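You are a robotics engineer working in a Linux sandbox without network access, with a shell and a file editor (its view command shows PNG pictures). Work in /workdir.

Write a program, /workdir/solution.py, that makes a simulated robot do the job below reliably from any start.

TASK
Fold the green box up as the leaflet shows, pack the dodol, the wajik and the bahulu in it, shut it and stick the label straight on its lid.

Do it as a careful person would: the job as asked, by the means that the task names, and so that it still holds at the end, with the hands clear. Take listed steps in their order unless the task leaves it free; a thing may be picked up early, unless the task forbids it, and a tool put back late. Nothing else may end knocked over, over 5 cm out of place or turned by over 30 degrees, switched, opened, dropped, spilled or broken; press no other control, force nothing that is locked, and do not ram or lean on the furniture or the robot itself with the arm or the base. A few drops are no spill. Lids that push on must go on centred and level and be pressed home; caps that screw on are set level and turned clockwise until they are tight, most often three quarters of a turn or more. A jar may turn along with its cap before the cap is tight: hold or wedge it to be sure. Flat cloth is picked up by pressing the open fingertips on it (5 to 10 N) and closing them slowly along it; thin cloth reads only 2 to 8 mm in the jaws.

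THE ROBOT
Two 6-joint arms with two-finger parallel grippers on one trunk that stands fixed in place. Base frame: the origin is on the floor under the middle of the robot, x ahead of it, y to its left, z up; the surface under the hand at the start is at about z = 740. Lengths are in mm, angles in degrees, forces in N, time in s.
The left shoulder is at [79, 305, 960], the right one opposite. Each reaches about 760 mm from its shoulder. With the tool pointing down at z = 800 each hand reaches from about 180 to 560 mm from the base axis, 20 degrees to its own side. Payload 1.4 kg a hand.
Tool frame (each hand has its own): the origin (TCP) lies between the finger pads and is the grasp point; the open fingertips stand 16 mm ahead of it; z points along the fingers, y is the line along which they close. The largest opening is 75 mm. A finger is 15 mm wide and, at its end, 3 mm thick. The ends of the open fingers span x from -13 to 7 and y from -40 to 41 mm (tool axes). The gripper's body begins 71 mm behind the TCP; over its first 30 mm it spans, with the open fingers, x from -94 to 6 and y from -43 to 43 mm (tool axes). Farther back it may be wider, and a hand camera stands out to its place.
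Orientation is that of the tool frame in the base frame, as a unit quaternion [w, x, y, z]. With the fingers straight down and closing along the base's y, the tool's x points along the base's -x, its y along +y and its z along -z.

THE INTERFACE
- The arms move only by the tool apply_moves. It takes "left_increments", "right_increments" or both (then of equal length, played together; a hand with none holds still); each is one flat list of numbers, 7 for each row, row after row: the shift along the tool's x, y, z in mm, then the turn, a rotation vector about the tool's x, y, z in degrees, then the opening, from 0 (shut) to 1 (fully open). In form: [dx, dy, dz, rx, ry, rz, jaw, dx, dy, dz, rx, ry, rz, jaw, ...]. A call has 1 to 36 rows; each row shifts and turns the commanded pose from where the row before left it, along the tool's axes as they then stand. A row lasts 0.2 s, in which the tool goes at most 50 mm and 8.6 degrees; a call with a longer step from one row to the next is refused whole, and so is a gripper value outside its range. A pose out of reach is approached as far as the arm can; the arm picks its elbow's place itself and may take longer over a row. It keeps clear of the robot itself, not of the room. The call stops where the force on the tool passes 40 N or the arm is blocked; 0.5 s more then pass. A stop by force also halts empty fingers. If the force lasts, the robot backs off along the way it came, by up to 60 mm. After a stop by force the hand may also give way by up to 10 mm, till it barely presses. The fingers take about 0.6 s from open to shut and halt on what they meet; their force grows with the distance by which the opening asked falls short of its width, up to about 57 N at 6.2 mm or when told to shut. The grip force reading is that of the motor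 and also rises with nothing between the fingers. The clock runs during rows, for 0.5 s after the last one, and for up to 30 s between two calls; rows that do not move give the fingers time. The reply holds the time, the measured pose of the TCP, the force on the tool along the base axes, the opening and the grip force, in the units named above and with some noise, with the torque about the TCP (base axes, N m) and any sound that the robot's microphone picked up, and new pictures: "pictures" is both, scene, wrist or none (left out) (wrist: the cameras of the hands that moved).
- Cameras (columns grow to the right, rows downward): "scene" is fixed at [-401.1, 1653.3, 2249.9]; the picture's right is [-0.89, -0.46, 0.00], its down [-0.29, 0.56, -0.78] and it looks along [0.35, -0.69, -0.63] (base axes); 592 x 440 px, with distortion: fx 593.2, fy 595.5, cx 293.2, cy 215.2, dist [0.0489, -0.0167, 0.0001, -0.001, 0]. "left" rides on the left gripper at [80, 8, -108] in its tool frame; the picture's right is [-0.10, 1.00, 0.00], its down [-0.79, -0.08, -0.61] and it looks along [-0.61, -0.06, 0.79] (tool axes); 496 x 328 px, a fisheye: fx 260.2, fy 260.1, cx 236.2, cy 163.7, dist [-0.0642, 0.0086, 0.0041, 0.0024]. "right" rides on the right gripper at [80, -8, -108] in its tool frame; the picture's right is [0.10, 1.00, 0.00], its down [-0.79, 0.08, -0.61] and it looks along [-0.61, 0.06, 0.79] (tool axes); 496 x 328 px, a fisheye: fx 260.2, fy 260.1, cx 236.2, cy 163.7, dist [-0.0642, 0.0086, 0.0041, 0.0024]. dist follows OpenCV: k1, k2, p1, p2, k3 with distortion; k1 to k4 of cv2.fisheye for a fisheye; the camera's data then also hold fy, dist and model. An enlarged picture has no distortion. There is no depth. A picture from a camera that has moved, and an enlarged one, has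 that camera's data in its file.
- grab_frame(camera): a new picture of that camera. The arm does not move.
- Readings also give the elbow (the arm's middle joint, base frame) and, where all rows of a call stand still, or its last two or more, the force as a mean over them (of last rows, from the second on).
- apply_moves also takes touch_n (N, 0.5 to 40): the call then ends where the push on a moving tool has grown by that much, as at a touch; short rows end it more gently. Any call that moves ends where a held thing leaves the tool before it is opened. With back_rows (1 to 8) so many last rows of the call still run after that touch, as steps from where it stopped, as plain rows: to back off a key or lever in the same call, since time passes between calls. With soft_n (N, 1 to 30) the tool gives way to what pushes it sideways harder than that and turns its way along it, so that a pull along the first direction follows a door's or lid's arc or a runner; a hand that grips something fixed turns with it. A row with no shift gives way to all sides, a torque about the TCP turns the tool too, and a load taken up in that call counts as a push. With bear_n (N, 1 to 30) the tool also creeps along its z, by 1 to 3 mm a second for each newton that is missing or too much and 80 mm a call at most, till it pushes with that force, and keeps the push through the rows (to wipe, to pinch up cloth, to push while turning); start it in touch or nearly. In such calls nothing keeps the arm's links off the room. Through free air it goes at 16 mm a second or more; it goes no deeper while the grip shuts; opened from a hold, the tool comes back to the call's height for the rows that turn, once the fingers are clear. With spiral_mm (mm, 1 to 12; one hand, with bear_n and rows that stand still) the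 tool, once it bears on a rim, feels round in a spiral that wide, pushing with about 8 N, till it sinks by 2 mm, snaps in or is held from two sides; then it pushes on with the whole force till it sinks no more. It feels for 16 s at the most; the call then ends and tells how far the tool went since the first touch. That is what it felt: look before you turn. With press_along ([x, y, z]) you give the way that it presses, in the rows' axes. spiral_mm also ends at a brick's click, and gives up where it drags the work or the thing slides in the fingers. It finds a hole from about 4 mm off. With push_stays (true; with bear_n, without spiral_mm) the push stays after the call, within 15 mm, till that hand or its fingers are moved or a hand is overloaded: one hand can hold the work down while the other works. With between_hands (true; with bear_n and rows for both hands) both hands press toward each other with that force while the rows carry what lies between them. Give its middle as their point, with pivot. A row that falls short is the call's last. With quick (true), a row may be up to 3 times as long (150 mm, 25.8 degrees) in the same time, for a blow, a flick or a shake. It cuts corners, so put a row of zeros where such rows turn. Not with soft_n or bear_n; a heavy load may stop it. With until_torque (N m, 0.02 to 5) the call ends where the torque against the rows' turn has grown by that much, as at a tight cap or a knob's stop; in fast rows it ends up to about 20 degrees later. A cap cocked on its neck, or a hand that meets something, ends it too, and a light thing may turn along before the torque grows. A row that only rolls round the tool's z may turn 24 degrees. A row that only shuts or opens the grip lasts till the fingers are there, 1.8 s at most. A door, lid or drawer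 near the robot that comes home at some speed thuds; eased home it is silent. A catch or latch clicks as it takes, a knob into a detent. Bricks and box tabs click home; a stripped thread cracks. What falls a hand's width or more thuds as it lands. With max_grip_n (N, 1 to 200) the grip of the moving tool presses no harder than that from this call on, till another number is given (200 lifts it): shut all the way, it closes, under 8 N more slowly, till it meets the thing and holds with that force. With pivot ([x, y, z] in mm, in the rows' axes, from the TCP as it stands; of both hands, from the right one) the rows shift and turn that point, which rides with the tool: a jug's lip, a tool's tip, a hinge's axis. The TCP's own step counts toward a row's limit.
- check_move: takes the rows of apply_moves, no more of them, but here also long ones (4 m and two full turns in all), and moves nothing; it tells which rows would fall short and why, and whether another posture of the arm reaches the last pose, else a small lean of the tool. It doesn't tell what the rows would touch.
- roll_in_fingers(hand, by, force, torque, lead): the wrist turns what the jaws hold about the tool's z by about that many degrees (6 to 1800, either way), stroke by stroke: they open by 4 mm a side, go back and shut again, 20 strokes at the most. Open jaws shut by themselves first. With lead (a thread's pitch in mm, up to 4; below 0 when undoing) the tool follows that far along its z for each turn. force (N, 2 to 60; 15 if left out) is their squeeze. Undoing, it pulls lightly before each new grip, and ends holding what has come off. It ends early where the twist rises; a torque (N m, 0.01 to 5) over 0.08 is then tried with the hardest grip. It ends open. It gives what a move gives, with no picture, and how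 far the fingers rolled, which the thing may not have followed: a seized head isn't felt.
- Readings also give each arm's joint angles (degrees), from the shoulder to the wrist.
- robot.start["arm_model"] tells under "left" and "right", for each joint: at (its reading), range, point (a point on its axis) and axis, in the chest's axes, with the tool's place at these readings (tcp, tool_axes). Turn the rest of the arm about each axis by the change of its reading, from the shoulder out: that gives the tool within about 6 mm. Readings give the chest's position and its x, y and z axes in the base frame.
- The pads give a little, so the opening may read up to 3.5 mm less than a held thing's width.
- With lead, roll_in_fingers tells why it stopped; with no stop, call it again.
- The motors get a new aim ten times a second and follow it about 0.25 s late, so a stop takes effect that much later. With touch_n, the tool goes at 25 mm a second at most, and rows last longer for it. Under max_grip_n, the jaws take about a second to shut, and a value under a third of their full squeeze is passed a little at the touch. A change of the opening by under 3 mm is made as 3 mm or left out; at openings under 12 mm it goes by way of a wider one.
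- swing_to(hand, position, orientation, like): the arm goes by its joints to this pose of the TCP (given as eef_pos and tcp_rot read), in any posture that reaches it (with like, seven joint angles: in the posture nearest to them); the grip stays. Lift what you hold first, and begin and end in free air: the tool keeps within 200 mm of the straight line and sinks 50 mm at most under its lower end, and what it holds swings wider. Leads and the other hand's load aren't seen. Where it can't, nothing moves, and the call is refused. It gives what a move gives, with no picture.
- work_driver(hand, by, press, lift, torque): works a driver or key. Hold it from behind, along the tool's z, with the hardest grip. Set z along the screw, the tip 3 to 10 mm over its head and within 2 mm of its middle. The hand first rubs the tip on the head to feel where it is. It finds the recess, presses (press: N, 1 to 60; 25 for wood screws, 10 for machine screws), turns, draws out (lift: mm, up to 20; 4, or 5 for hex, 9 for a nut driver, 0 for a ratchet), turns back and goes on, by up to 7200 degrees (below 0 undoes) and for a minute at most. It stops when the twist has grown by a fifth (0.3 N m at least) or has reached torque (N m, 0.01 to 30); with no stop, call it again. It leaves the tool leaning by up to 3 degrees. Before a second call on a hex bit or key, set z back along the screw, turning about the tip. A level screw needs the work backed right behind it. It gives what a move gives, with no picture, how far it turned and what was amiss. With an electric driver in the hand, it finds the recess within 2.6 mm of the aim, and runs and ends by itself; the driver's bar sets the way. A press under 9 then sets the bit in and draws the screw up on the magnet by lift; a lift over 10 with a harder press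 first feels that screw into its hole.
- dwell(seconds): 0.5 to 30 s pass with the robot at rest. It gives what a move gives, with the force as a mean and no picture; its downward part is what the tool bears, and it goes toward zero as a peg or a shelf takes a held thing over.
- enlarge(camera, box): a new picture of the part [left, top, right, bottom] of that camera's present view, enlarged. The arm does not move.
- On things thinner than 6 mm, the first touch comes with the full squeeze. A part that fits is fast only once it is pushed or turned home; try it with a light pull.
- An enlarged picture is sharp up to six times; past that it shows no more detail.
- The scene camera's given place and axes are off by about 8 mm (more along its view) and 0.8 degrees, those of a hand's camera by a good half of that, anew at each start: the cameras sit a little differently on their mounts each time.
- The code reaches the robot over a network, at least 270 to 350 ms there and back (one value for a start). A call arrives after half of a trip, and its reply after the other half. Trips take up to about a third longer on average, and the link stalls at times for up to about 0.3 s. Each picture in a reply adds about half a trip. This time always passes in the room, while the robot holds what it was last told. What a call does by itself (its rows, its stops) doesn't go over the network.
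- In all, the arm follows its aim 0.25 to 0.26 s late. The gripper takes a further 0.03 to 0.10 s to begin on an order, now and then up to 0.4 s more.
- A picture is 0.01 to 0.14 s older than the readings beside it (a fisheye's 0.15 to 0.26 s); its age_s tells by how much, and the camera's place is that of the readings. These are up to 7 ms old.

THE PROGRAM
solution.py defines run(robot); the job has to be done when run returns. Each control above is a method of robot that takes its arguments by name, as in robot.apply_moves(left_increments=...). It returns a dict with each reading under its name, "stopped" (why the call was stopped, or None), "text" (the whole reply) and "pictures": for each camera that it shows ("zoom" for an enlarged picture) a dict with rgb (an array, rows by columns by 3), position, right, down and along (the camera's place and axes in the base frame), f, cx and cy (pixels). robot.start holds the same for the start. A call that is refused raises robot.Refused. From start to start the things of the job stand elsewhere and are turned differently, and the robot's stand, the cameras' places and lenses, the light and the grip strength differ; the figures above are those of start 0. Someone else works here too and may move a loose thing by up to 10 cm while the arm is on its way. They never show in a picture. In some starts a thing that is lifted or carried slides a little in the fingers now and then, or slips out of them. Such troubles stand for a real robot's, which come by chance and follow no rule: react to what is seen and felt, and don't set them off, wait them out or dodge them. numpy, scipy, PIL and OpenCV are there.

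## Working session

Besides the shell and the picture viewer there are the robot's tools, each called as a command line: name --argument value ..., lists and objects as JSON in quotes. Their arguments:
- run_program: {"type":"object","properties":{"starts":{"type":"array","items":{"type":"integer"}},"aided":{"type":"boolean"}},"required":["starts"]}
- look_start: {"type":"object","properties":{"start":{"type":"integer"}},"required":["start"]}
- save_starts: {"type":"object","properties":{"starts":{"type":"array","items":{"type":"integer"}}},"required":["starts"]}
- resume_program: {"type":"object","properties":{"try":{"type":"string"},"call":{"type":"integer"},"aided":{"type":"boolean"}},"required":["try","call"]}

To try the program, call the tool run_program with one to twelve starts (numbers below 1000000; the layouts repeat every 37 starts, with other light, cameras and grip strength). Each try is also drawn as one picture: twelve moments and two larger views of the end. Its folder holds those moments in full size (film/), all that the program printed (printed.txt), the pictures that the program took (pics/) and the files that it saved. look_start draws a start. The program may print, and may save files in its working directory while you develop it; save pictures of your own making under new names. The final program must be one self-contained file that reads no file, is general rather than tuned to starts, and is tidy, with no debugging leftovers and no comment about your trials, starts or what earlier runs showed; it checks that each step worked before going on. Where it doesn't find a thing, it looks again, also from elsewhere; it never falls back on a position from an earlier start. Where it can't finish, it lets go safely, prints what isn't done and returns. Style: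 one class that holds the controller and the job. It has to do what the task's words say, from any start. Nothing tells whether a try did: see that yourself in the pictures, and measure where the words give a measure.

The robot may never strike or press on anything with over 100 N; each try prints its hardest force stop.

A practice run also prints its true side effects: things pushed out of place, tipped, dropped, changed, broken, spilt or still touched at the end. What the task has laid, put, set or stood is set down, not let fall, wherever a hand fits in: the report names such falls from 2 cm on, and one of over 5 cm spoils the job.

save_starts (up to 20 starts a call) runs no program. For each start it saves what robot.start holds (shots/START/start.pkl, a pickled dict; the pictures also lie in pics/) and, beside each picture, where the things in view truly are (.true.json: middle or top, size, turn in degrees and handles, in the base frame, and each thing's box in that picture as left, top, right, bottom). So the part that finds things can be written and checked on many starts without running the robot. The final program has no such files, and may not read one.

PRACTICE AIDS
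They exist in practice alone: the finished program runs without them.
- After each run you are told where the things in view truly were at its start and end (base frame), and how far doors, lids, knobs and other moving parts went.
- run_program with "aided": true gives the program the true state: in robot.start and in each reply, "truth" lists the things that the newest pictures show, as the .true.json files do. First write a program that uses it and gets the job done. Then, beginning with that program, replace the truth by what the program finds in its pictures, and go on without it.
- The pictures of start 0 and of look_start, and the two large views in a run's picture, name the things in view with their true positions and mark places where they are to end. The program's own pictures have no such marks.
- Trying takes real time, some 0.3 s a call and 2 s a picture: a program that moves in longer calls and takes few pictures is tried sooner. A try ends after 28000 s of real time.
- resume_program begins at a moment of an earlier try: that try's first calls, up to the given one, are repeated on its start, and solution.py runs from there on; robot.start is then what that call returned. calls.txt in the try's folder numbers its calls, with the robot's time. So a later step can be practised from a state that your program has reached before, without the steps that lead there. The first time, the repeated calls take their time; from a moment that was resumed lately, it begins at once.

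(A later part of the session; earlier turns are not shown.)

```bash
cd /workdir; cat src/40_fold.py
```

```text
    # ---------------------------------------------------------------- folding

    @staticmethod
    def set_by(rest, angle, seconds=0):
        """Where a crease rests after it has been held at an angle."""
        slack = YIELD * np.exp(-seconds / CREEP)
        return min(rest, SET_SHARE * (angle + slack)) if angle < -slack else max(rest, SET_SHARE * (angle - slack))

    def moment(self, name, angle, rest=None):
        """The moment (N mm) that holds a crease at an angle."""
        return CREASE * self.panels[name].length * (angle - self.set_by(self.angles[name] if rest is None else rest, angle))

    def flap_angle(self, name):
        return self.angles[name] + (self.angles[name.replace("inner", "top")] if "inner" in name else 0)

    @staticmethod
    def flap_at(name, angle):
        """The crease angles that turn a flap. An inner wall turns about two creases."""
        top = angle ** 3 / 180 ** 2 / 2
        return {name: angle - top, name.replace("inner", "top"): top} if "inner" in name else {name: angle}

    def ears(self, name):
        return [child for child, panel in self.panels.items() if panel.parent == name and "ear" in child]

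    def kin(self, name):
        """The panels that fingers may touch when they take a flap."""
        return [name, self.panels[name].parent, *(ear for ear in self.ears(name) if self.angles[ear] < 20)]

    def lever_step(self, name, top):
        """One finger presses on a flat flap's crease, the other takes its edge, and the hand tips it up."""
        panel, (length, spots) = self.panels[name], FLAPS[name]
        spot, flip, lean = choices(spots, (1, -1), (0, 8, -8))
        crease, x = panel.hinge + panel.axis * spot[:, None] + Z * HALF_CARD, panel.axis * flip[:, None]
        turns = aimed(-Z * cos(lean[:, None]) + x * sin(lean[:, None]), x)
        outward = np.sign(turns[:, :, 1] @ panel.way)
        rest = max(self.flap_angle(name), 0)
        depth = length * sin(rest)

        def on(angle, along, up=0, jaw=None, share=1.0, **more):
            heel = along * (np.exp(1j * np.radians(angle)) if along > 0 else 1)
            span = length * np.exp(1j * np.radians(angle)) - heel
            jaw = jaw or np.sqrt(abs(span) ** 2 - depth ** 2)
            tilt = np.degrees(np.angle(span) - np.arcsin(depth / abs(span))) - 3
            at = np.c_[-6.3 * np.sign(lean), -outward * jaw / 2, 0 * lean]
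            goal = placed(spin(panel.axis, tilt) @ turns, crease + panel.way * heel.real + Z * (heel.imag + up), at)
            return to(goal, jaw=jaw, at=at * (1, share, 1), angles={name: angle}, **more)

        start, share = length * cos(rest) + 6.5 - OPEN, self.random.uniform(0.5, 0.75)
        lift = [on(rest + top * t, min(start + 2.5, -3) * (1 - t)) for t in np.linspace(0, 1, 7)[1:]]
        step = self.step(
            "lever " + name, self.lever, abs(lean) / 1.5, self.kin(name),
            above=[on(rest, start, 50, OPEN)], near=[on(rest, start, 9, OPEN)],
            press=[on(rest, start, 0, OPEN, 0.2, force=-3 * Z, rows=2), to(rows=2),
                   on(rest, start, 0, OPEN, share, force=-LEVER_PRESS * Z, rows=2), on(rest, start + 2.5, share=share, rows=4)],
            lift=lift, leave=[on(rest + top, -6, 0, OPEN, force=0 * Z, rows=2), on(rest + top / 2, -8, 8, OPEN), on(rest + 8, start, 60, OPEN)])
        step.phases["lift"] = [dict(way, jaw=0) for way in [dict(step.phases["press"][-1], rows=2), *lift]]
        step.seconds = 8
        step.after, step.disturbs = {name: self.set_by(rest, rest + top, step.seconds)}, self.ears(name)
        return step

    def lever(self, job):
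        self.begin(job)
        self.play(job, "near")
        self.settle(job.hand)
        self.play(job, "press", max_grip_n=200)
        self.play(job, "lift", max_grip_n=self.random.uniform(9, 12.5))
        self.wait(job.step.seconds)
        self.play(job, "leave", max_grip_n=200)

    def pinch_ways(self, name, spots, leans, angle=90.0, depth=30.0, held=False):
        """Waypoints that close a hand on a raised flap and stand it at an angle; the grip on it; the costs."""
        panel, rest = self.panels[name], self.flap_angle(name)
        length = FLAPS[name][0]
        spot, flip, lean = choices(spots, (1, -1), leans)
        x = panel.axis * flip[:, None]
        turns = aimed(-panel.way * cos(lean[:, None]) + x * sin(lean[:, None]), x)
        outward = -np.sign(turns[:, 2, 1])
        frame = self.folded(self.flap_at(name, angle))[name]

        def at_edge(a, deep, jaw, clear=0, **more):
            edge = carry(self.folded(self.flap_at(name, a))[name], panel.hinge + panel.way * length + panel.axis * spot[:, None])
            at = np.c_[-6.3 * np.sign(lean), outward * (jaw / 2 - clear), 0 * lean]
            goal = placed(frame[:3, :3] @ turns, edge - frame[:3, :3] @ panel.way * deep, at)
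            low = 2 - goal[:, 2, 3] + abs(goal[:, 2, 1]) * jaw / 2 + abs(goal[:, 2, 0]) * 6.3
            return to(goal @ shift(np.outer(np.maximum(low, 0) / goal[:, 2, 2].clip(max=-0.3), Z)), jaw=jaw,
                      angles=self.flap_at(name, a), **more)

        if rest < angle - 22:
            depth = min(depth, length * sin(rest))
            stages = np.linspace(rest, angle, 2 + int((angle - rest) / 11))
            spans = depth / np.tan(np.radians(stages + 90 - angle))
            wide = min(spans[0] + 28, OPEN)
            ways = [at_edge(rest, deep, wide, 12) for deep in (-22, depth)]
            ways += [at_edge(a, depth, np.clip(span + 4, 14, wide - 8), -1.5, force=-PINCH_PRESS * Z, rows=2) for a, span in zip(stages, spans)]
        else:
            slant = depth * np.tan(np.radians(min(rest - angle, 55)))
            ways = [at_edge(rest, deep, 36 + abs(slant), 18 + max(slant, 0)) for deep in (-22, depth)]
        ways += [to(rows=2), at_edge(angle, depth, 0, rows=3), to(force=-PINCH_PRESS * Z * (not held), rows=2)]
        return ways, inv(frame) @ ways[-2]["goal"], abs(lean) / 5 + abs(angle - 90) / 8

    def pinch(self, job):
        h, thick = job.hand, 5 + 8 * ("outer" in job.step.title)
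        self.play(job, "pinch", max_grip_n=200)
        for _ in range(2):
            if self.width(h) > thick:
                self.await_jaws(h)
            if self.width(h) > thick:
                self.move({h: to(jaw=self.width(h) + 8, rows=3)})
                self.settle(h, times=1)
                self.move({h: to(jaw=0, rows=5)})
        if not 0.8 < self.width(h) < thick + 3:
            raise Snag("the flap is not in the fingers")
        planned = self.arms[job.hand].goal
        off = self.where(job.hand)[:3, 3] - planned[:3, 3]
        job.place, job.slip = shift(off * (1, 1, 0)) @ job.place, shift(planned[2, :3] * off[2])

    def letting_go(self, name, grip, angles):
        frame = self.folded(angles)[name]
        along = frame[:3, :3] @ self.panels[name].way
        return [to(frame @ grip, jaw=0, angles=angles, force=0 * Z), to(jaw=34, rows=2), to(shift(along * 55) @ frame @ grip)]

    def fold_step(self, name, peak, seconds, angle):
        """A hand pinches a raised flap and bends it over, against the table."""
        ways, grip, costs = self.pinch_ways(name, FLAPS[name][1], (0, 15, -15, 30, -30, 42, -42), angle)
        rest = self.set_by(self.flap_angle(name), peak - 15 * ("inner" in name), seconds)

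        def at(a):
            angles = self.flap_at(name, a)
            frame = self.folded(angles)[name]
            moment = self.moment(name, angles[name]) * (a > rest)
            hinge = carry(inv(grip), self.panels[name].hinge + self.panels[name].axis * (grip[:, :3, 3] @ self.panels[name].axis)[:, None, None])
            lever = (inv(frame @ grip)[:, :3, :3] @ self.panels[name].way) * -moment / PINCH_PRESS
            return to(frame @ grip, jaw=0, angles=angles, force=-PINCH_PRESS * Z, at=hinge[:, 0] + lever)

        loose = max(min(angle, rest + 35), rest)
        step = self.step(
            f"fold {name} from {angle} to {peak}", self.fold, costs, self.kin(name), above=ways[:1], pinch=ways[1:],
            over=[at(a) for a in np.linspace(angle, peak, 2 + int((peak - angle) / 14))[1:]],
            back=[at(a) for a in np.linspace(peak, loose, 2 + int((peak - loose) / 20))[1:]],
            leave=self.letting_go(name, grip, self.flap_at(name, loose)))
        step.seconds, step.after = seconds, self.flap_at(name, rest)
        step.disturbs = self.ears(name)
        return step

    def fold(self, job):
        self.begin(job)
        self.pinch(job)
        self.play(job, "over")
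        if job.step.seconds:
            self.settle(job.hand, times=1, within=4)
            self.wait(job.step.seconds)
        self.play(job, "back")
        self.play(job, "leave")

    def handles(self):
        """Grips on the standing flaps, by which the box can be slid."""
        steps, flat = [], self.angles["back"] < 70
        for name, cost in (("front", 0), *((h + " inner", 12 * flat) for h in HANDS), ("tuck", 24)):
            rest = self.flap_angle(name)
            if rest < 13 or self.folded()[self.panels[name].line[-2 - ("inner" in name)]][2, 2] < cos(12):
                continue
            extras = {56: 0, 64: 0, 76: 20, 88: 30} if rest < 30 or cost else {90: 0, 70: 0} if rest < 70 else {90: 0}
            for angle, extra in extras.items():
                ways, grip, costs = self.pinch_ways(name, FLAPS[name][1], (0, 17, -17, 32, -32), angle)
                steps.append(self.step("slide by " + name, self.slide, costs + cost + extra + 14 * (rest < 30), self.kin(name),
                                       above=ways[:1], pinch=ways[1:], leave=self.letting_go(name, grip, self.flap_at(name, angle))))
                steps[-1].after = self.flap_at(name, self.set_by(rest, angle, 6))
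        return steps + [self.wall_handle(side) for side in HANDS if self.flap_angle(side + " inner") > 170]

    def wall_handle(self, side, press=PINCH_PRESS):
        y, flip, lean = choices((0, -14, -28), (1, -1), (0, 17, -17, 32, -32))
        x = Y * flip[:, None]
        goals = pose(aimed(-Z * cos(lean[:, None]) + x * sin(lean[:, None]), x), np.c_[0 * y - 95 * SIDE[side], y, 0 * y + 42])
        return self.step(f"slide by {side} outer", self.slide, abs(lean) / 5 + abs(y) / 12, self.side_wall(side),
                         above=[to(shift(0, 0, 48) @ goals, jaw=36)],
                         pinch=[to(goals, force=-press * Z * (press > PINCH_PRESS)), to(rows=2), to(jaw=0, rows=3), to(force=-press * Z, rows=2)],
                         leave=[to(force=0 * Z), to(jaw=34, rows=2), to(shift(0, 0, 55) @ goals)])

    def steadied(self, step, side):
        """Has the other hand hold the box by the far side wall during a step, if that wall stands."""
        if self.flap_angle(OTHER[side] + " inner") > 165:
            step.holders, step.hold = self.wall_handle(OTHER[side], PINCH_HOLD), PINCH_HOLD
        return step

    def side_wall(self, side):
        return [name for name in self.panels if side in name and "wing" not in name]

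    def against(self, name, angles, turns, points):
        """Poses in which shut fingers lie against the outer face of a panel, and how far they had to give way."""
        panel, frame = self.panels[name], self.folded(angles)[name]
        goals = pose(turns, carry(frame, points))
        balls, radii = carry(inv(frame) @ goals, self.fingers[:, :3]), self.fingers[:, 3]
        inside = (balls[..., :2] @ panel.normals.T < panel.limits + radii[:, None]).all(-1)
        depth = np.where(inside, balls[..., 2] + radii, 0).max(-1)
        goals = shift(-frame[:3, 2] * depth[:, None]) @ goals
        goals[:, 2, 3] = np.maximum(goals[:, 2, 3], 8)
        return goals, depth

    def push_step(self, name, peak, seconds):
        """Shut fingers push a standing flap over, while the other hand holds the box."""
        panel, rest = self.panels[name], self.angles[name]
        if "ear" in name:
            radius, spots = 40, (82 * np.sign(panel.outline[0, 1]) * panel.axis[1],)
        else:
            radius, spots = FLAPS[name][0] - 16, FLAPS[name][1]
        turns, tilts = uprights((14, 28, 40, 50))
        k, spot, follow = choices(range(len(turns)), spots, (0, 0.4, 0.8) if "ear" in name else (0,))
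        axis = self.folded()[name][:3, :3] @ panel.axis
        points = (panel.hinge + panel.way * radius + panel.axis * spot[:, None]) * (1, 1, 0)
        after = self.set_by(rest, peak, seconds)
        depths = []

        def at(a, clear=0, up=0, share=None):
            angles = {name: a, "back": self.angles["back"] + 6 * cos(a) * (panel.parent == "back" and share is None and not clear)}
            goals, depth = self.against(name, angles, spin(axis, follow * (a - peak)) @ turns[k], points)
            normal = self.folded(angles)[name][:3, 2]
            depths.append(depth)
            force = self.moment(name, a) if share is None else self.moment(name, peak) * share
            return to(shift(-unit(normal * (1, 1, 0.01)) * clear) @ goals @ shift(0, 0, -up), jaw=0, angles=angles, force=normal * force / radius)

        start, angles = [at(rest, 18, 55), at(rest, 14)], np.linspace(rest, peak, 10)
        over = [at(a) for a in angles]
        step = self.step(
            "push " + name, self.push, tilts[k] / 5 + np.max(depths, 0) / 3, (name,), True, above=start[:1],
            over=start[1:] + over,
            leave=[at(after + (peak - after) * t, share=t) for t in (0.66, 0.33, 0)] + [at(after - 4, 8, share=0), at(after - 4, 8, 65, 0)])
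        step.holds, step.after = dict(over=seconds), {name: after}
        step.disturbs = [panel.parent, name.split()[0] + " wing"] if "ear" in name else ()
        return step

    def back_step(self, meet):
        """Shut fingers push the back wall over from behind. Until they meet it at an angle, the hand brushes the lid along."""
        panel, rest, peak = self.panels["back"], self.angles["back"], 146
        turns, tilts = uprights((14, 26, 38))
        k, spot = choices(range(len(turns)), (0, 32, -32, 60, -60, 80, -80))
        points = panel.hinge * Y + 48 * Y + X * spot[:, None]
        after, meet = self.set_by(rest, peak, WALL_TIME), max(meet, rest)

        def at(a, share):
            angles = {"back": a, "lid": self.angles["lid"] + max(a - 115, 0) / 6}
            force = self.folded(angles)["back"][:3, 2] * self.moment("back", peak) * share / 30
            return to(self.against("back", angles, turns[k], points)[0], jaw=0, angles=angles, force=force)

        first = at(meet, 0)["goal"]
        balls, radii = self.hand_balls("left", first, 0), self.radii[:len(self.hand)]
        behind = np.minimum(balls[..., 2] / np.tan(np.radians(rest)), 168 * cos(rest) + 58 * max(cos(rest + self.angles["tuck"]), 0))
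        clear = shift(np.outer((FLOOR_Y + behind + (radii + 14) / sin(rest) - balls[..., 1]).max(1), Y)) @ first
        above = to(shift(0, 45 * cos(rest), 45) @ clear, jaw=0, force=0 * Z)
        step = self.step(
            "push back", self.push, tilts[k] / 8 + abs(spot) / 30, ("back", "lid"), True, above=[above],
            over=[to(clear)] + [at(a, (a - 55) / (peak - 55)) for a in np.linspace(meet, peak, 5)],
            leave=[at(a, (a - after) / (peak - after)) for a in np.linspace(peak, meet, 3)[1:]]
            + [to(clear, force=0 * Z, angles={}), dict(above, angles={})])
        step.holds, step.after, step.disturbs = dict(over=WALL_TIME), {"back": after}, ["lid", *self.ears("back")]
        step.hold = 18.0
        return step

    def push(self, job):
        self.begin(job)
        self.hold(job)
        self.bend(job)

    def linked(self, name, grip, angles, rests, press=0.0):
        """A waypoint for a hand that holds a panel and bends the parallel creases that lead to it."""
        frames, axis = self.folded(angles), self.panels[name].axis
        rests.update({k: self.set_by(rest, angles[k]) for k, rest in rests.items()})
        hinges = np.array([carry(frames[k], self.panels[k].hinge) for k in rests])
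        moments = np.array([self.moment(k, angles[k], rest) for k, rest in rests.items()])
        levers, goal = np.cross(axis, hinges[-1] - hinges), frames[name] @ grip
        force = np.linalg.solve(levers.T @ levers + 150 * np.eye(3), levers.T @ (moments - moments[-1]) - 150 * press * Z)
        point = hinges[-1] + np.cross(force, axis) * moments[-1] / max(force @ force, 4) + axis * (goal[:, :3, 3] @ axis)[:, None]
        return to(goal, jaw=0, angles=angles, force=force, at=carry(inv(goal), point[:, None])[:, 0])

    def lift_step(self, slope, peak, last):
        """A hand takes the tuck and draws lid and back wall up by it, like one taut strut."""
        back, lid = self.angles["back"], self.angles["lid"]
        slope = max(slope, back + lid + self.angles["tuck"] - 10)
        ways, grip, costs = self.pinch_ways("tuck", (0, 28, -28, 52, -52), (0, 14, -14, 28, -28, 40, -40), slope - back - lid, 34, True)

        def at(a, pull):
            angles = {"back": a, "lid": lid + (a - back) / 11 * (pull > 1)}
            angles["tuck"] = np.interp(a, (back, back + 45, peak), (slope, slope + 14, last)) - a - angles["lid"]
            frame = self.folded(angles)["lid"][:3, :3]
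            force = frame @ (0, pull * min(a / 60, 1), self.moment("back", a) / 200 * (pull > 1) + 0.2)
            return to(self.folded(angles)["tuck"] @ grip, jaw=0, angles=angles, force=force)

        rest = self.set_by(back, peak)
        leave = [at(a, 1) for a in np.linspace(peak, rest + 8, 4)[1:]]
        step = self.step("lift the lid", self.bend_by_pinch, costs, ("tuck",), True, above=ways[:1], pinch=ways[1:],
                         over=[at(a, 2.5) for a in np.linspace(back, peak, 10)[1:]],
                         leave=leave + self.letting_go("tuck", grip, leave[-1]["angles"]))
        step.holds, step.after, step.disturbs = dict(over=0), {"back": rest - 12}, ["lid", "tuck", *self.ears("back")]
        return step

    def bend_by_pinch(self, job):
        self.begin(job)
        self.hold(job)
        self.pinch(job)
        self.bend(job)

    def raise_step(self, side, slope):
        """A hand pinches an inner wall and stands its outer wall up."""
        name, outer = side + " inner", side + " outer"
        ways, grip, costs = self.pinch_ways(name, (0, 22, -22), (0, 15, -15, 28, -28, 40, -40))
        fold = self.flap_angle(name)

        def at(a, top):
            return {outer: a, **self.flap_at(name, top - a)}

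        rests = {k: self.angles[k] for k in (outer, name)}
        over = [self.linked(name, grip, at(92 * t, 90 + (slope - 90) * t), rests, PINCH_PRESS) for t in np.linspace(0, 1, 8)[1:]]
        rest = self.set_by(0, 92, 4)
        step = self.step(
            "raise " + side, self.bend_by_pinch, costs + (120 - slope) / 3, (name,), True, above=ways[:1], pinch=ways[1:],
            over=over, leave=self.letting_go(name, grip, at(rest + 4, min(rest + fold, slope))))
        step.holds, step.after = dict(over=4), {outer: rest}
        return self.steadied(step, side)

    def roll_step(self, side, lag=None):
        """One finger rolls the inner wall in and the other backs the outer wall. The hand leans along
        the wall so far that its palm then bears on the wall's top and presses the tabs home."""
        name, outer = side + " inner", side + " outer"
        panel, fold, start = self.panels[name], self.flap_angle(name), self.angles[outer]
        lean, tilt = choices((44, 48, 52), (25, 15) if fold < 85 else (32, 26))
        turns = aimed(-Z * cos(lean[:, None]) + Y * sin(lean[:, None]), -Y)
        spot = Y * (RIDGE_SPOT - turns @ PALM * Y)

        def at(a, bent, radius, jaw, share, push=0, clear=0, up=0, finger=name, **more):
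            angles = {outer: a, **self.flap_at(name, bent)}
            frame = self.folded(angles)[finger]
            point = carry(frame, self.panels[finger].hinge * X + panel.way * radius + spot)
            tip = np.array([6.3, SIDE[side] * (jaw / 2 if finger == outer else -jaw / 2 - 2.7 * (a + bent < 170)), 0])
            goal = placed(spin(panel.axis, -tilt * share) @ turns, point + panel.way * clear + Z * up, tip)
            return to(goal, jaw=jaw, angles=angles, at=tip, force=frame[:3, 2] * push, **more)

        def palm(up, jaw, down=0, **more):
            goal = placed(turns, panel.way * 95 + RIDGE_SPOT * Y + Z * (WALL + 5 + up), PALM)
            return to(goal, jaw=jaw, angles={outer: 90, **self.flap_at(name, 180), "front": 90}, at=PALM,
                      force=0.3 * Y * max(down - 10, 0) - Z * down, **more)

        if fold < 85:
            above = at(start, fold, 31, 66, 1, clear=14, up=45)
            over = [at(start, fold, 31, 66, 1, clear=14), at((start + 84) / 2, fold + 6, 32, 66, 1, 0.6),
                    at(85, max(fold + 12, 58), 35, 66, 1, 1), at(89, max(fold + 16, 74), 39, 66, 1, 1.5), at(90, 92, 43, 62, 1, 1.5)]
        else:
            above = at(start, fold, 49, OPEN, 1, clear=22, up=45, finger=outer)
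            over = [at(a, fold, 49, OPEN, 1, push, clear, finger=outer) for a, push, clear in ((start, 0, 22), (start, 1, 0), (72, 1, 0), (88, 1, 0))]
        down = [at(90, bent, radius, jaw, share, push, rows=3)
                for bent, radius, jaw, share, push in ((106, 46, 54, 1, 1.5), (120, 50, 50, 0.5, 2), (135, 54, 45, 0.2, 3), (144, 57, 41, 0, 4))
                if bent > min(fold, 110)]
        step = self.step(
            "roll " + side, self.roll, (lean - 44) / 2 + (tilt.max() - tilt) / 3, self.side_wall(side), True,
            above=[above], over=over, down=down + [to(rows=2)],
            squeeze=[at(90, 154, 54, 31, 0, 3, rows=2), at(90, 165, 50, 20, 0, 3, rows=2), palm(5, 0, 2, rows=5)],
            press=[palm(2, LOOSE, 2, rows=4), palm(0, LOOSE, 8, rows=2), palm(0, LOOSE, RIDGE_PRESS, rows=4)],
            leave=[palm(0, LOOSE, rows=4), palm(4, 30, rows=2), palm(80, 30)])
        step.palm, step.lag, step.disturbs = palm, lag, ["front", "back", side + " front ear", side + " back ear"]
        step.home = {outer: 90, side + " top": 81, name: 99, **dict.fromkeys(step.disturbs, 88)}
        step.after, *step.mishaps = ({outer: a, side + " top": top, name: bent}
                                     for a, top, bent in ((51, 35, 72), (51, 10, 68), (85, 45, 87), (90, 81, 99)))
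        return self.steadied(step, side)

    def roll(self, job):
        h, palm = job.hand, job.step.palm
        self.begin(job)
        self.hold(job)
        for phase in ("over", "down", "squeeze"):
            self.play(job, phase, max_grip_n=200)
        self.clicks = 0
        for _ in range(6):
            if self.width(h) > 9.5:
                wider = max(self.width(h) + 7, 18)
                self.play(job, [palm(0, wider, 3, rows=3), palm(0, wider, 11, rows=3), palm(0, 0, 8, rows=6)])
        if 7 < self.width(h) < 14:
            self.press_tabs(job)
        if self.clicks:
            self.angles.update(job.step.home)
            job.step.after = job.step.mishaps = {}
        self.play(job, "leave")
        self.end(job)

    def press_tabs(self, job):
        """Presses the wall's top down till the tabs stand on the floor and its crease has set. The fingers then close just
        so far that the tabs are over their slots, since a squeeze would bind them, and the palm presses till they click."""
        h, palm = job.hand, job.step.palm

        def press(jaw, *waits):
            for seconds in waits:
                force, lag = (RIDGE_PRESS, LONGEST_LAG) if seconds else (SHOVE, SHOVE_LAG)
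                if not self.clicks:
                    with suppress(Snag):
                        self.play(job, [palm(0, jaw, force, lag=lag, rows=1 + 2 * (seconds > 0))], quick=not seconds)
                if seconds and not self.clicks:
                    self.wait(seconds)

        for attempt in range(9):
            jaw, light = SNUG + (0, -0.3, 0.3)[attempt % 3], (13, 9, 16)[attempt % 3]
            self.play(job, [palm(0, LOOSE, 6, rows=5)])
            press(LOOSE, *((10, 0, 6, 0, 6) if attempt % 4 == 0 else (3,)))
            self.clicks or self.play(job, [palm(0, LOOSE, light, rows=4), palm(0, jaw, light, rows=10)])
            if self.reply[h + "_gripper_force"] < 12 and self.width(h) < SNUG + 0.8:
                press(jaw, 6, 0, 5, 0, 3)
            if self.clicks:
                return

    def flap_steps(self, name, enough, peak=0, seconds=0):
        """The steps, each with its rank, that bring a flap nearer to standing."""
        angle = self.flap_angle(name)
        if angle > enough:
            return []
        if angle < 13:
            return [(rank, self.lever_step, name, top) for rank, top in ((2, 48), (4, 38), (12, 28))]
        if angle < 38:
            return [(rank, self.fold_step, name, top, seconds * (top == peak), start)
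                    for rank, start, top in ((0, 56, peak), (0.5, 56, 95), (2, 66, peak), (2.5, 66, 100), (9, 84, 95))]
        return [(0, self.fold_step, name, peak, seconds, start) for start in (90, 72)] + [(1, self.push_step, name, peak, seconds)]

    def side_steps(self, side):
        """The steps, each with its rank, that bring a side wall on once its ears are in."""
        if self.angles[side + " outer"] > 40:
            return [(0, self.roll_step, side, LONGEST_LAG + 8), (10, self.roll_step, side)] * int(self.flap_angle(side + " inner") < 170)
        return self.flap_steps(side + " inner", 35, 112) or [(0, self.raise_step, side, slope) for slope in (120, 100)]

    def folding_steps(self):
        """The steps that can come next, each with its rank. There are none once the tray stands."""
        a, steps = self.angles, []
        flat = [side for side in HANDS if a[side + " outer"] < 20]
        if a["back"] < 13:
            steps = [step for name in ("left inner", "right inner", "tuck") for step in self.flap_steps(name, 13)]
            steps += self.flap_steps("front", 78, 142, WALL_TIME)
        if len(flat) == 2:
            if not steps and a["back"] < 32:
                steps = [(0, self.lift_step, 56, 120, 116), (1, self.lift_step, 56, 113, 104), (3, self.lift_step, 64, 113, 104)]
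            if not steps and a["back"] < 74 and max(a[ear] for ear in self.ears("back")) < 25:
                steps = [(0, self.back_step, 104), (3, self.back_step, 117)]
            if not steps and max(a[ear] for ear in self.ears("front")) < 25:
                steps = self.flap_steps("front", 76, 142, WALL_TIME)
        ears = [[f"{side} {end} ear" for end in ("back", "front") if a[f"{side} {end} ear"] < 57] for side in flat]
        steps = steps or [(rank, self.push_step, names[0], peak, 10) for names in ears if names for rank, peak in ((0, 126), (1, 112))]
        begun = [side for side in HANDS if 35 < self.flap_angle(side + " inner") < 170 and side not in flat]
        steps = steps or [step for side in begun or HANDS for step in self.side_steps(side)]
        return [(rank, make(*args)) for rank, make, *args in steps]

    def advance(self, steps, move=False):
        """Does the best of some steps that can be done. Where there is no good one, or if told to, it moves the box."""
        ranked = sorted(((rank + 3 * self.failures.get(step.title, 0), step) for rank, step in steps), key=lambda s: s[0])

        def first(steps):
            return next(filter(None, (self.arrange(step, self.box) for step in steps if not move)), None)

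        safe = self.box_room(self.box[None])[0, -2:].min() > -20
        job = (safe and first(step for rank, step in ranked if rank < 10) or self.shift_for([step for rank, step in steps if rank < 10])
               or first(step for rank, step in ranked))
        if not job:
            raise Snag("no step can be done with the box where it is")
        before = dict(self.angles)
        try:
            job.step.run(job)
        except Snag as snag:
            self.recover(snag)
        self.inspect(job.hand, job.step.after, job.step.disturbs, job.step.mishaps)
        if hasattr(job, "way"):
            self.failures = {}
        elif all(abs(self.angles[name] - before[name]) < 3 for name in job.step.after):
            self.failures[job.step.title] = self.failures.get(job.step.title, 0) + 1

    def fold_tray(self):
        steps = self.folding_steps()
        if steps:
            self.advance(steps)
        return not steps
```

```bash
cd /workdir; sed -n 150,448p src/20_vision.py
```

```text
        return (card & ~near & np.isin(blobs, blobs[inside])).sum() + (bare & inside & (floor == 0)).sum()

    def fit_box(self, view, eye, guess, spread, reaches):
        """Fits the camera's pose (box frame) and the creases to a view.

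        spread: how far the box (shift, yaw) and the camera (turn, shift) may be off.
        """
        names, free = list(self.panels), self.unsure
        columns = [names.index(name) for name in free]
        prior = np.r_[spread[0], spread[0], spread[1], [spread[2]] * 3, [spread[3]] * 3, list(free.values())] ** -2.0
        x, start = np.zeros(len(prior)), eye

        def state():
            return (inv(planar(*x[:3], 0)) @ start @ motion(x[3:9]),
                    {name: guess.get(name, self.angles[name]) + d for name, d in zip(free, x[9:])})

        for reach in reaches:
            eye, angles = state()
            e = self.find_edges(view, eye, angles, reach)
            good = e.strength > 0.14
            index, points, across, off = e.index[good], e.points[good], e.across[good], e.off[good]
            local = carry(inv(eye), points)
            slope = np.stack([dot(project(view.camera, local + d * 0.1) - project(view.camera, local), across) * 10
                              for d in np.eye(3)], -1)
            in_box = slope @ eye[:3, :3].T
            parts = [in_box[:, :2], np.radians(np.cross(points, in_box)[:, 2:]),
                     -np.radians(np.cross(local, slope)), -slope]
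            for name, column in zip(free, columns):
                panel, place = self.panels[name], e.poses[column]
                parts.append((np.radians(np.cross(points - carry(place, panel.hinge), in_box) @ (place[:3, :3] @ panel.axis))
                              * self.moved_by[self.edges.panel[index], column])[:, None])
            jacobian, change = np.hstack(parts), np.zeros(len(x))
            trust = np.clip(e.strength[good] / 0.5, 0.25, 1) ** 2 * np.where(self.edges.crease[index] > 0, 0.3, 1)
            for scale in (reach, reach / 2, reach / 3, reach / 4, reach / 4):
                weight = trust / (1 + ((off - jacobian @ change) / scale) ** 2) ** 2 / max(1, reach / 2) ** 2
                normal, pull = jacobian.T @ (jacobian * weight[:, None]), jacobian.T @ (weight * off)
                change = np.linalg.solve(normal + np.diag(prior), pull - prior * x)
            x = x + change
        eye, angles = state()
        normal, pull = normal[3:, 3:], pull[3:] - normal[3:] @ change
        creases = np.linalg.inv(normal[6:, 6:] + np.diag(prior[9:]))
        hit = np.zeros(len(e.index), bool)
        hit[good] = abs(off - jacobian @ change) < 1.3
        doubt = np.diag(np.linalg.inv(jacobian.T @ (jacobian * weight[:, None]) + np.diag(prior))) ** 0.5
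        stray = self.stray(view, eye, angles)
        return SimpleNamespace(
            eye=eye, angles=angles, stray=stray, doubt=dict(zip(free, doubt[9:])),
            carried={name: hit[self.moved_by[self.edges.panel[e.index], k]] for k, name in enumerate(names)},
            hits=hit.sum(), share=hit.mean() if len(hit) else 0.0, score=hit.sum() - 0.7 * ((~hit).sum() + stray),
            seen={name: hit[(self.edges.panel[e.index] == k) & (self.edges.crease[e.index] == 0)] for k, name in enumerate(names)},
            normal=normal[:6, :6] - normal[:6, 6:] @ creases @ normal[6:, :6],
            pull=pull[:6] - normal[:6, 6:] @ creases @ (pull[6:] - prior[9:] * x[9:]))

    def scan(self, view, fit, name):
        """Tries a crease at all its angles, and fits the box anew with the best one."""
        def score(angle):
            e = self.find_edges(view, fit.eye, {**fit.angles, name: angle}, 3)
            return (1.7 * (e.strength > 0.14) * np.exp(-(e.off / 2.2) ** 2) - 0.7).sum() - 0.7 * self.stray(view, fit.eye, {**fit.angles, name: angle})

        best = max(range(-3 if name == "lid" else -45, 115, 3), key=score)
        new = self.fit_box(view, fit.eye, {**fit.angles, name: best}, (3, 1, 0.5, 2), (4, 3, 2, 2))
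        plain = new.seen[name].sum() > max(9, 0.6 * len(new.seen[name])) or new.stray < fit.stray * 0.7 - 8
        return new if plain and new.score > fit.score + 8 else fit

    # ---------------------------------------------------------------- learning the arms

    def fit_mount(self, view):
        """Finds how the camera sits on the open hand, from the fingers' outline."""
        h = view.hand
        a = self.arms[h]
        points, ways = (np.vstack(v) * (1, SIDE[h], 1) for v in zip(*(dotted(np.array(line, float), 2.5)
                                                                     for line in GRIPPER_OUTLINE)))
        image = view.rgb[..., 1]
        dark = np.median(image[-38:-13, 170:330])
        x, prior = np.zeros(6), ARM_SPREAD[12:18] ** -2.0

        def pixels(x, ahead=0.0):
            return project(view.camera, carry(inv(a.mount @ motion(x)), points + ways * ahead))

        for reach in (24, 18, 12, 8, 4, 2, 2):
            here = pixels(x)
            across = unit(pixels(x, 0.2) - here)[:, ::-1] * (SIDE[h], -SIDE[h])
            offsets = np.arange(-reach - 4, reach + 4.1, 0.5)
            line = sample(image, here[:, None] + across[:, None] * offsets[:, None])
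            off, strength = peak((line[:, 8:-4] - line[:, 4:-8]) * (line[:, :-12] < dark * 1.6)
                                 * (line[:, 12:] > 1.35 * line[:, :-12]), offsets[6:-6], reach)
            jacobian = np.stack([dot(pixels(x + d * 0.01) - here, across) * 100 for d in np.eye(6)], -1)
            change = np.zeros(6)
            for scale in (reach, reach / 2, reach / 4, reach / 4):
                weight = (strength > 12) / (1 + ((off - jacobian @ change) / scale) ** 2) ** 2 / max(1, reach / 2) ** 2
                normal = jacobian.T @ (jacobian * weight[:, None]) + np.diag(prior)
                change = np.linalg.solve(normal, jacobian.T @ (weight * off) - prior * x)
            x = x + change
        if (weight > 0.5).mean() < 0.55:
            return False
        a.mean[12:18] = a.learnt[12:18] = x
        a.weight[12:18, 12:18] = np.linalg.inv(np.linalg.inv(normal) + np.diag([0.05] * 3 + [0.3] * 3) ** 2)
        return True

    def look_errors(self, looks):
        """How far the model is off at some looks of one hand, its slopes, and the unknowns that these belong to."""
        h, size = looks[0].hand, len(ARM_MEAN)
        many = SimpleNamespace(hand=h, **{k: np.array([getattr(look, k) for look in looks])
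                                          for k in ("q", "eye", "place")})
        places = np.array(self.box_places)[many.place]

        def error(d):
            return six(inv(planar(*(places + d[size:]).T) @ many.eye) @ self.eye(many, self.arms[h].learnt + d[:size]))

        off = error(np.zeros(size + 3))
        slopes = np.stack([(error(d * 0.01) - off) * 100 for d in np.eye(size + 3)], -1)
        return off, slopes, [np.r_[np.arange(size) + HANDS.index(h) * size, 2 * size + 3 * k + np.arange(3)]
                             for k in many.place]

    def remember(self, view, fit):
        """Keeps what a fit tells about the camera's pose over the box, and learns from it."""
        soften = np.linalg.inv(np.eye(6) + fit.normal * LOOK_NOISE ** 2)
        look = SimpleNamespace(hand=view.hand, q=view.q, eye=fit.eye, place=len(self.box_places) - 1,
                               normal=soften @ fit.normal, pull=soften @ fit.pull)
        if self.looks and not self.touched:
            off, slope, index = (v[0] for v in self.look_errors([look]))
            noise = np.linalg.inv(look.normal + 1e-4 * np.eye(6))
            off = off - noise @ look.pull
            self.touched = off @ np.linalg.solve(slope @ self.doubt[np.ix_(index, index)] @ slope.T + noise, off) > 60
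        if self.touched:
            place = self.eye(view) @ inv(fit.eye)
            self.box_places.append(np.r_[place[:2, 3], heading(place)])
            look.place, self.touched = look.place + 1, False
        self.looks.append(look)
        self.adjust()

    def adjust(self, rounds=2):
        """Finds the arms' errors and the box's places that agree best with all the looks."""
        size = len(ARM_MEAN)
        for _ in range(rounds):
            normal = np.diag(np.r_[np.zeros(2 * size), np.full(3 * len(self.box_places), 1e-3)])
            pull = np.zeros(len(normal))
            for i, (h, a) in enumerate(self.arms.items()):
                own = np.arange(size) + i * size
                normal[np.ix_(own, own)] += a.weight
                pull[own] -= a.weight @ (a.learnt - a.mean)
                looks = [look for look in self.looks if look.hand == h]
                for look, off, slope, index in zip(looks, *self.look_errors(looks)) if looks else ():
                    force = look.pull - look.normal @ off
                    look.misfit = force @ np.linalg.solve(look.normal + 1e-3 * np.eye(6), force)
                    trust = 1 / (1 + look.misfit / 40) if len(looks) > 4 else 1
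                    normal[np.ix_(index, index)] += trust * slope.T @ look.normal @ slope
                    pull[index] += trust * slope.T @ force
            change = np.linalg.solve(normal, pull)
            for i, a in enumerate(self.arms.values()):
                a.learnt = a.learnt + change[i * size:(i + 1) * size]
            self.box_places = list(self.box_places + change[2 * size:].reshape(-1, 3))
        self.doubt = np.linalg.inv(normal)
        for a in self.arms.values():
            a.goal = self.true_pose(a, a.q, a.learnt)

    def look(self, h, view=None, guesses=({},)):
        """Looks at the box and updates its place and its creases. Returns the fit if the box was seen."""
        view, fits = view or self.shoot(h), []
        known = sum(look.hand == h for look in self.looks) > 4
        fine, wide = (6, 4, 3, 2, 2), (20, 16, 12, 8, 5, 3, 2, 2)

        def starts():
            if known:
                yield self.box, guesses, (3, 1, 0.5, 2), fine if len(guesses) == 1 else wide[2:]
            if self.box_places:
                yield self.box, guesses, (15, 4, 0.7, 3) if known else (20, 5, 4, 20), wide
            for guess in guesses[:2]:
                for place in [] if any(fit.share > 0.6 for fit in fits) else self.spot_box(view, guess):
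                    yield place, [guess], (20, 6, 0.7, 3) if known else (25, 6, 4, 20), wide

        for place, shapes, spread, reaches in starts():
            fits += [self.fit_box(view, inv(place) @ self.eye(view), guess, spread, reaches) for guess in shapes]
            if self.box_places and any(fit.share > 0.7 and fit.stray < 25 for fit in fits):
                break
        fit = max(fits, key=lambda fit: fit.score, default=None)
        for name, doubt in self.unsure.items() if fit and known else ():
            hits, share = (fit.carried[name], 0.7) if fit.stray > 20 else (fit.seen[name], 0.5 * (doubt > 2))
            if "top" not in name and hits.sum() < share * len(hits) - 2:
                fit = self.scan(view, fit, name)
        if fit is None or fit.hits < 50 or fit.share < 0.45:
            return None
        for name, doubt in fit.doubt.items():
            self.angles[name], self.unsure[name] = fit.angles[name], min(self.unsure[name], max(1.5 * doubt, 1.0))
        self.remember(view, fit)
        return fit

    def vantages(self, h, target, far=(190, 290), count=500, tilt=32, high=0.27):
        """Free poses in which a hand's camera looks down on a point, and how far the arm has to go for each."""
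        a = self.arms[h]
        turns = (spin(self.random.uniform(-tilt, tilt, (count, 3)) * (1, 1, 0), 1.0)
                 @ spin(Z, self.random.uniform(-180, 180, count)) @ spin(Y, 180))
        goals = placed(turns, target, carry(a.mount, unit((0, -high, 1)) * self.random.uniform(*far, (count, 1))))
        q, spare = self.motor_angles(h, goals)
        goals, q = goals[spare > 5], q[spare > 5]
        body = self.body(h, q, OPEN)
        good = np.minimum(self.room(body), self.gap(body[:, 1], self.box_slabs())) > 14
        good &= goals[:, 2, 3] > TABLE + 45
        return goals[good], norm((q[good] - a.q) * (2, 2, 1.5, 1, 1, 0.7))

    def in_sight(self, h, goal, points, poses):
        """Which points (box frame) the camera of an open hand would see from a pose."""
        eye = inv(self.box) @ goal @ self.arms[h].mount
        local = carry(inv(eye), points)
        seen = (abs(project(self.robot.start["pictures"][h], local) - (248, 150)) < (230, 140)).all(1) & (local[:, 2] > 0)
        hand = self.hand_balls(h, inv(self.box) @ goal, OPEN), self.radii[:len(self.hand)]
        seen[seen] = ~self.hidden(eye[:3, 3], points[seen], poses, hand)
        return seen

    def insight(self, h, goal, names):
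        """How well a hand's camera would see, from a pose, the worst of some creases and the box as a whole."""
        eye = inv(self.box) @ goal @ self.arms[h].mount
        points, outward, up, usable, poses = self.edge_points(eye[:3, 3], {})
        usable[usable] = self.in_sight(h, goal, points[usable], poses)
        ways = points - eye[:3, 3]
        across = unit(np.cross(np.cross(up, outward), ways)) / norm(ways)[:, None]
        seen = [usable.sum() / 130]
        for name in names:
            k, panel = list(self.panels).index(name), self.panels[name]
            moves = np.cross(poses[k, :3, :3] @ panel.axis, points - carry(poses[k], panel.hinge))
            seen.append(norm(dot(moves, across) * usable * self.moved_by[self.edges.panel, k]) / 0.6)
        return min(*seen, 1.2)

    def inspect(self, h, after, disturbed=(), mishaps=()):
        """Finds out how the creases stand that a step should have brought to these angles."""
        after = {name: angle for name, angle in after.items() if name in self.panels}
        before = {name: self.angles[name] for name in after}
        guesses = [{name: before[name] + (after[name] - before[name]) * t for name in after} for t in (1, 0, 0.55, 1.25)]
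        guesses[2:] = mishaps or guesses[2:]
        self.angles.update(after)
        self.unsure.update({name: max(self.unsure[name], 2.5) for name in self.unsure if abs(self.angles[name]) > 8})
        names = [name for name in after if "top" not in name]
        self.unsure.update({**dict.fromkeys(disturbed, 7.0), **dict.fromkeys(after, 3.0), **dict.fromkeys(names, 12.0)})
        middle = np.mean([carry(self.folded()[name], [*self.panels[name].outline.mean(0), 0]) for name in ["floor", *names]], 0)
        for attempt in range(9):
            hand = h if attempt % 3 < 2 else OTHER[h]
            if attempt or self.insight(hand, self.arms[hand].goal, names) < 0.7:
                goals, far = self.vantages(hand, carry(self.box, middle), (190, 290) if attempt < 2 else (250, 380))
                near = np.argsort(far + (far < 35 * bool(attempt)) * 500)[:30]
                if not len(near):
                    continue
                best = max(near, key=lambda k: self.insight(hand, goals[k], names) - far[k] / 400 + self.random.uniform(0, 0.1))
                with suppress(Snag):
                    self.reach(hand, goals[best], OPEN)
            fit = self.look(hand, guesses=guesses if after else ({},))
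            if fit and fit.stray < 25 + 10 * attempt and all(
                    fit.doubt[name] < 4 + 5 * ("inner" in name) and fit.seen[name].sum() >= 0.4 * len(fit.seen[name]) for name in names):
                return True
            self.unsure.update(dict.fromkeys(names, 12.0))
        return False

    def calibrate(self, h, count):
        """Looks at the flat blank from postures that differ widely. Returns the views."""
        a, n, views = self.arms[h], 3000, []
        tips = np.c_[self.random.uniform(220, 470, n), self.box[1, 3] + self.random.uniform(-240, 240, n),
                     TABLE + self.random.uniform(95, 190, n)]
        goals = pose(spin(np.c_[self.random.uniform(-42, 42, (n, 2)), np.zeros(n)], 1.0)
                     @ spin(Z, self.random.uniform(-180, 180, n)) @ spin(Y, 180.0), tips)
        q, spare = self.motor_angles(h, goals)
        goals, q = goals[spare > 8], q[spare > 8]
        local = carry(inv(goals @ a.mount) @ self.box, self.edges.points[::6])
        pixels = project(self.robot.start["pictures"][h], local)
        good = (((pixels > 10) & (pixels < (485, 230))).all(-1) & (local[..., 2] > 0)).mean(-1) > 0.55
        body = self.body(h, q[good], OPEN)
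        good[good] = np.minimum(self.room(body), self.apart(body, self.stance(OTHER[h]))) > 25
        goals, q = goals[good], q[good] * (2, 2, 1.5, 1, 1, 0.5)
        chosen = [norm(q - q.mean(0)).argmax()]
        while len(chosen) < min(count, len(q)):
            chosen.append(norm(q[:, None] - q[chosen]).min(1).argmax())
        while chosen:
            nearest = min(chosen, key=lambda k: norm(q[k] - a.q * (2, 2, 1.5, 1, 1, 0.5)))
            chosen.remove(nearest)
            with suppress(Snag):
                self.travel(h, goals[nearest], OPEN)
                views.append(self.shoot(h))
                self.look(h, views[-1])
        return views

    def spot_box(self, view, angles):
        """Poses at which the box, as it is folded, covers the green of a view."""
        evidence = np.where(view.card, 1.0, -1.0) * view.free
        grid = np.stack(choices(np.arange(-225, 230, 25.0), np.arange(-105, 280, 25.0), [HALF_CARD]), -1)
        points = np.vstack([carry(fold, grid[(grid[:, :2] @ panel.normals.T < panel.limits).all(1)])
                            for panel, fold in zip(self.panels.values(), self.folded(angles).values())])
        known = len(self.looks) > 8
        middle, spread = (self.box_places[-1], np.array([130, 130, 35])) if known else ((380, 0, 0), np.array([250, 330, 180]))
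        places = middle + spread * self.random.uniform(-1, 1, (3000 if known else 9000, 3))
        for size in (24, 16, 10, 6, 4):
            local = carry(inv(self.eye(view)) @ planar(*places.T), points)
            pixels = project(view.camera, local).astype(np.float32)
            scores = (cv2.remap(evidence, pixels[..., 0], pixels[..., 1], cv2.INTER_NEAREST) * (local[..., 2] > 0)).sum(1)
            best = []
            while len(best) < 4 and scores.max() > 15:
                best.append(places[scores.argmax()])
                scores[norm(wrap((places - best[-1]) * (0.25, 0.25, 1))) < 18] = 0
            if not best:
                return []
            places = np.vstack([best, np.repeat(best, 250, 0) + self.random.normal(0, size, (250 * len(best), 3)) * (1, 1, 0.4)])
        return [planar(*place) for place in best]
```

```bash
cd /workdir; sed -n 1,20p src/10_arm.py; grep -n "def " src/10_arm.py; sed -n '/def resync/,$p' src/10_arm.py
```

```text
    def __init__(self, robot):
        self.robot = robot
        self.reply = robot.start
        self.arms = {h: self.read_arm(h) for h in HANDS}
        self.build_blank()
        self.build_gripper()
        self.angles = dict.fromkeys(self.panels, 0.0)
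        self.unsure = dict.fromkeys(list(self.panels)[1:], 0.2)
        self.box_places = []
        self.touched = True
        self.looks = []
        self.obstacles = {}
        self.things = {}
        self.packed = {}
        self.failures = {}
        self.clicks = 0
        self.table_edge = 0.0
        self.random = np.random.default_rng(0)
        for h in HANDS:
2:    def __init__(self, robot):
25:    def read_arm(self, h):
43:    def read_pose(self, h):
48:    def chain(a, q):
60:    def solve(self, a, goal):
62:        def signed(u, v, axis):
65:        def flat(v, ahead=a.ahead):
90:    def torques(self, a, q, force=None, at=None):
101:    def lag(self, a, q, push):
106:    def base(a, learnt):
109:    def true_pose(self, a, q, learnt):
113:    def motor_angles(self, h, goal):
121:    def joints(self, h):
126:    def where(self, h):
130:    def width(self, h):
135:    def resync(self, h):
141:    def anchor(self, h):
149:    def expand(self, h, ways, step):
169:    def move(self, plans, step=30, **options):
190:    def order(a):
194:    def settle(self, *hands, times=2, within=1.0):
209:    def send(self, orders, **options):
244:    def await_jaws(self, h):
252:    def wait(self, seconds):
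    def resync(self, h):
        """Takes the hand's present pose for its aim."""
        a = self.arms[h]
        a.effort, a.push, a.sense = np.zeros(7), np.zeros(6), np.zeros(6)
        a.q, a.goal = self.joints(h), self.where(h)

    def anchor(self, h):
        """Tells a free hand an absolute pose, since a call that fell short leaves its commanded pose in doubt."""
        a, (place, turn, joints) = self.arms[h], (self.reply[h + key] for key in ("_eef_pos", "_tcp_rot", "_joint angles"))
        with suppress(self.robot.Refused):
            told = self.read_pose(h)
            self.reply = self.robot.swing_to(hand=h, position=list(place), orientation=list(turn), like=list(joints))
            a.told, a.adrift = told, False

    def expand(self, h, ways, step):
        """Rows (pose, effort, jaw, longest lag) that lead the hand through the waypoints. An effort is force, at and twist."""
        a = self.arms[h]
        goal, effort, jaw, rows = a.goal, a.effort, a.jaw, []
        for way in ways if isinstance(ways, list) else [ways]:
            way = way if isinstance(way, dict) else to(way)
            end = goal if way["goal"] is None else way["goal"]
            end_effort = np.r_[way.get("force", effort[:3]), way.get("at", effort[3:6]),
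                               way.get("twist", 0 if "force" in way else effort[6])]
            turn, line = six(inv(goal) @ end)[:3], end[:3, 3] - goal[:3, 3]
            if abs(way.get("jaw", jaw) - jaw) >= 3 or way.get("jaw") in (0, OPEN):
                jaw = way["jaw"]
            landing = -line[2] / 6 * (end[2, 3] - abs(end[2, 1]) * jaw / 2 < TABLE + 12)
            n = max(way.get("rows", 1), int(np.ceil(max(norm(line) / way.get("step", step), norm(turn) / 7.5, landing) - 1e-6)))
            for t in np.arange(1, n + 1) / n:
                rows.append((pose(goal[:3, :3] @ spin(turn, t), goal[:3, 3] + line * t), effort + (end_effort - effort) * t,
                             jaw, way.get("lag", LONGEST_LAG)))
            goal, effort = end, end_effort
        return rows

    def move(self, plans, step=30, **options):
        """Leads one hand or both through their waypoints, allowing for friction and for the soft joints."""
        plans = {h: self.expand(h, ways, step) for h, ways in plans.items()}
        solved = {}
        for h, rows in plans.items():
            a = self.arms[h]
            goals, efforts, _, longest = map(np.array, zip(*rows))
            q, spare = self.motor_angles(h, goals)
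            if spare.min() < -1.5:
                raise Snag(f"the {h} hand can't reach there")
            pushes = self.torques(a, q, efforts[:, :3], efforts[:, 3:6]) + self.chain(a, q)[2][..., 2] * efforts[:, 6:] / 1000
            solved[h] = q, pushes * (longest / np.maximum(self.lag(a, q, pushes), longest))[:, None]
        orders = {}
        for h, (q, pushes) in solved.items():
            a, orders[h] = self.arms[h], []
            for angles, a.push, (a.goal, a.effort, a.jaw, _) in zip(q, pushes, plans[h]):
                a.q, a.sense = angles, np.clip(a.sense + (angles - a.q) / 0.25, -1, 1)
                orders[h].append(self.order(a))
        self.send(orders, **options)

    @staticmethod
    def order(a):
        """The joint angles and the opening that an arm has to be told."""
        return a.q + DEAD_BAND * a.sense + a.push * (SOFTNESS + GIVE), 0 if a.load else a.jaw

    def settle(self, *hands, times=2, within=1.0):
        """Nudges the joints that friction has left off their aim."""
        for _ in range(times):
            orders = {}
            for h in hands:
                a = self.arms[h]
                if norm(a.goal[:3, 3] - self.where(h)[:3, 3]) < within:
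                    continue
                off = a.q - self.joints(h)
                further = np.where(off * a.sense > 0, a.sense + off / DEAD_BAND, np.sign(off))
                a.sense = np.where(abs(off) > (0.08, 0.08, 0.08, 0.2, 0.2, 0.3), further, a.sense)
                orders[h] = [self.order(a)]
            if orders:
                self.send(orders)

    def send(self, orders, **options):
        """Plays rows of joint angles and openings. A flap that shifts in the fingers halts a call, which is then taken up again."""
        orders = {**{h: [self.order(a)] for h, a in self.arms.items() if a.push.any()}, **orders}
        count, aims, done = max(map(len, orders.values())), {}, 0
        for h, order in orders.items():
            a, (q, jaws) = self.arms[h], zip(*order, *order[-1:] * (count - len(order)))
            aims[h] = self.chain(a, np.clip(q, a.range[:, 0] + 0.4, a.range[:, 1] - 0.4))[0], jaws
        while done < count:
            rows, reached = {h: [] for h in aims}, []
            while done < count:
                steps = {h: six(shift(0, 0, TIP) @ inv(self.arms[h].told) @ aims[h][0][done] @ shift(0, 0, -TIP)) for h in aims}
                n = 1 + int(max(max(norm(step[:3]) / 8.5, norm(step[3:]) / 49) for step in steps.values()))
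                if len(reached) + n > 36:
                    break
                for h, (poses, jaws) in aims.items():
                    parts = motion(steps[h] * np.arange(n + 1)[:, None] / n)
                    rows[h] += [[*d[3:], *d[:3], min(jaws[done] / OPEN, 1)] for d in six(inv(parts[:-1]) @ parts[1:])]
                    self.arms[h].told = poses[done]
                reached, done = reached + [done] * n, done + 1
            self.reply = self.robot.apply_moves(**{h + "_increments": np.ravel(r).tolist() for h, r in rows.items()}, **options)
            self.clicks += str(self.reply.get("heard")).count("click")
            fault = self.reply["stopped"] or next((k + str(v) for k, v in self.reply.items() if "out of reach" in k), "")
            row = re.search(r"row (\d+).*held thing left", fault)
            for h in aims if fault else ():
                a = self.arms[h]
                a.adrift = a.push.any() or not self.reply["stopped"]
                if self.reply["stopped"]:
                    a.told = self.chain(a, self.solve(a, self.read_pose(h))[0] + GIVE * a.push * 0.7)[0]
            if row and not any(self.arms[h].load for h in aims):
                done = min(reached[min(int(row[1]), len(reached) - 1)], count - 1)
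            elif fault:
                for h in aims:
                    self.resync(h)
                raise Snag("the arm stopped: " + fault)

    def await_jaws(self, h):
        """Gives closing fingers the time to meet what is between them."""
        for _ in range(5):
            before = self.width(h)
            self.send({h: [self.order(self.arms[h])]})
            if before - self.width(h) < 0.5:
                return

    def wait(self, seconds):
        self.reply = self.robot.dwell(seconds=seconds)
        self.clicks += str(self.reply.get("heard")).count("click")
```

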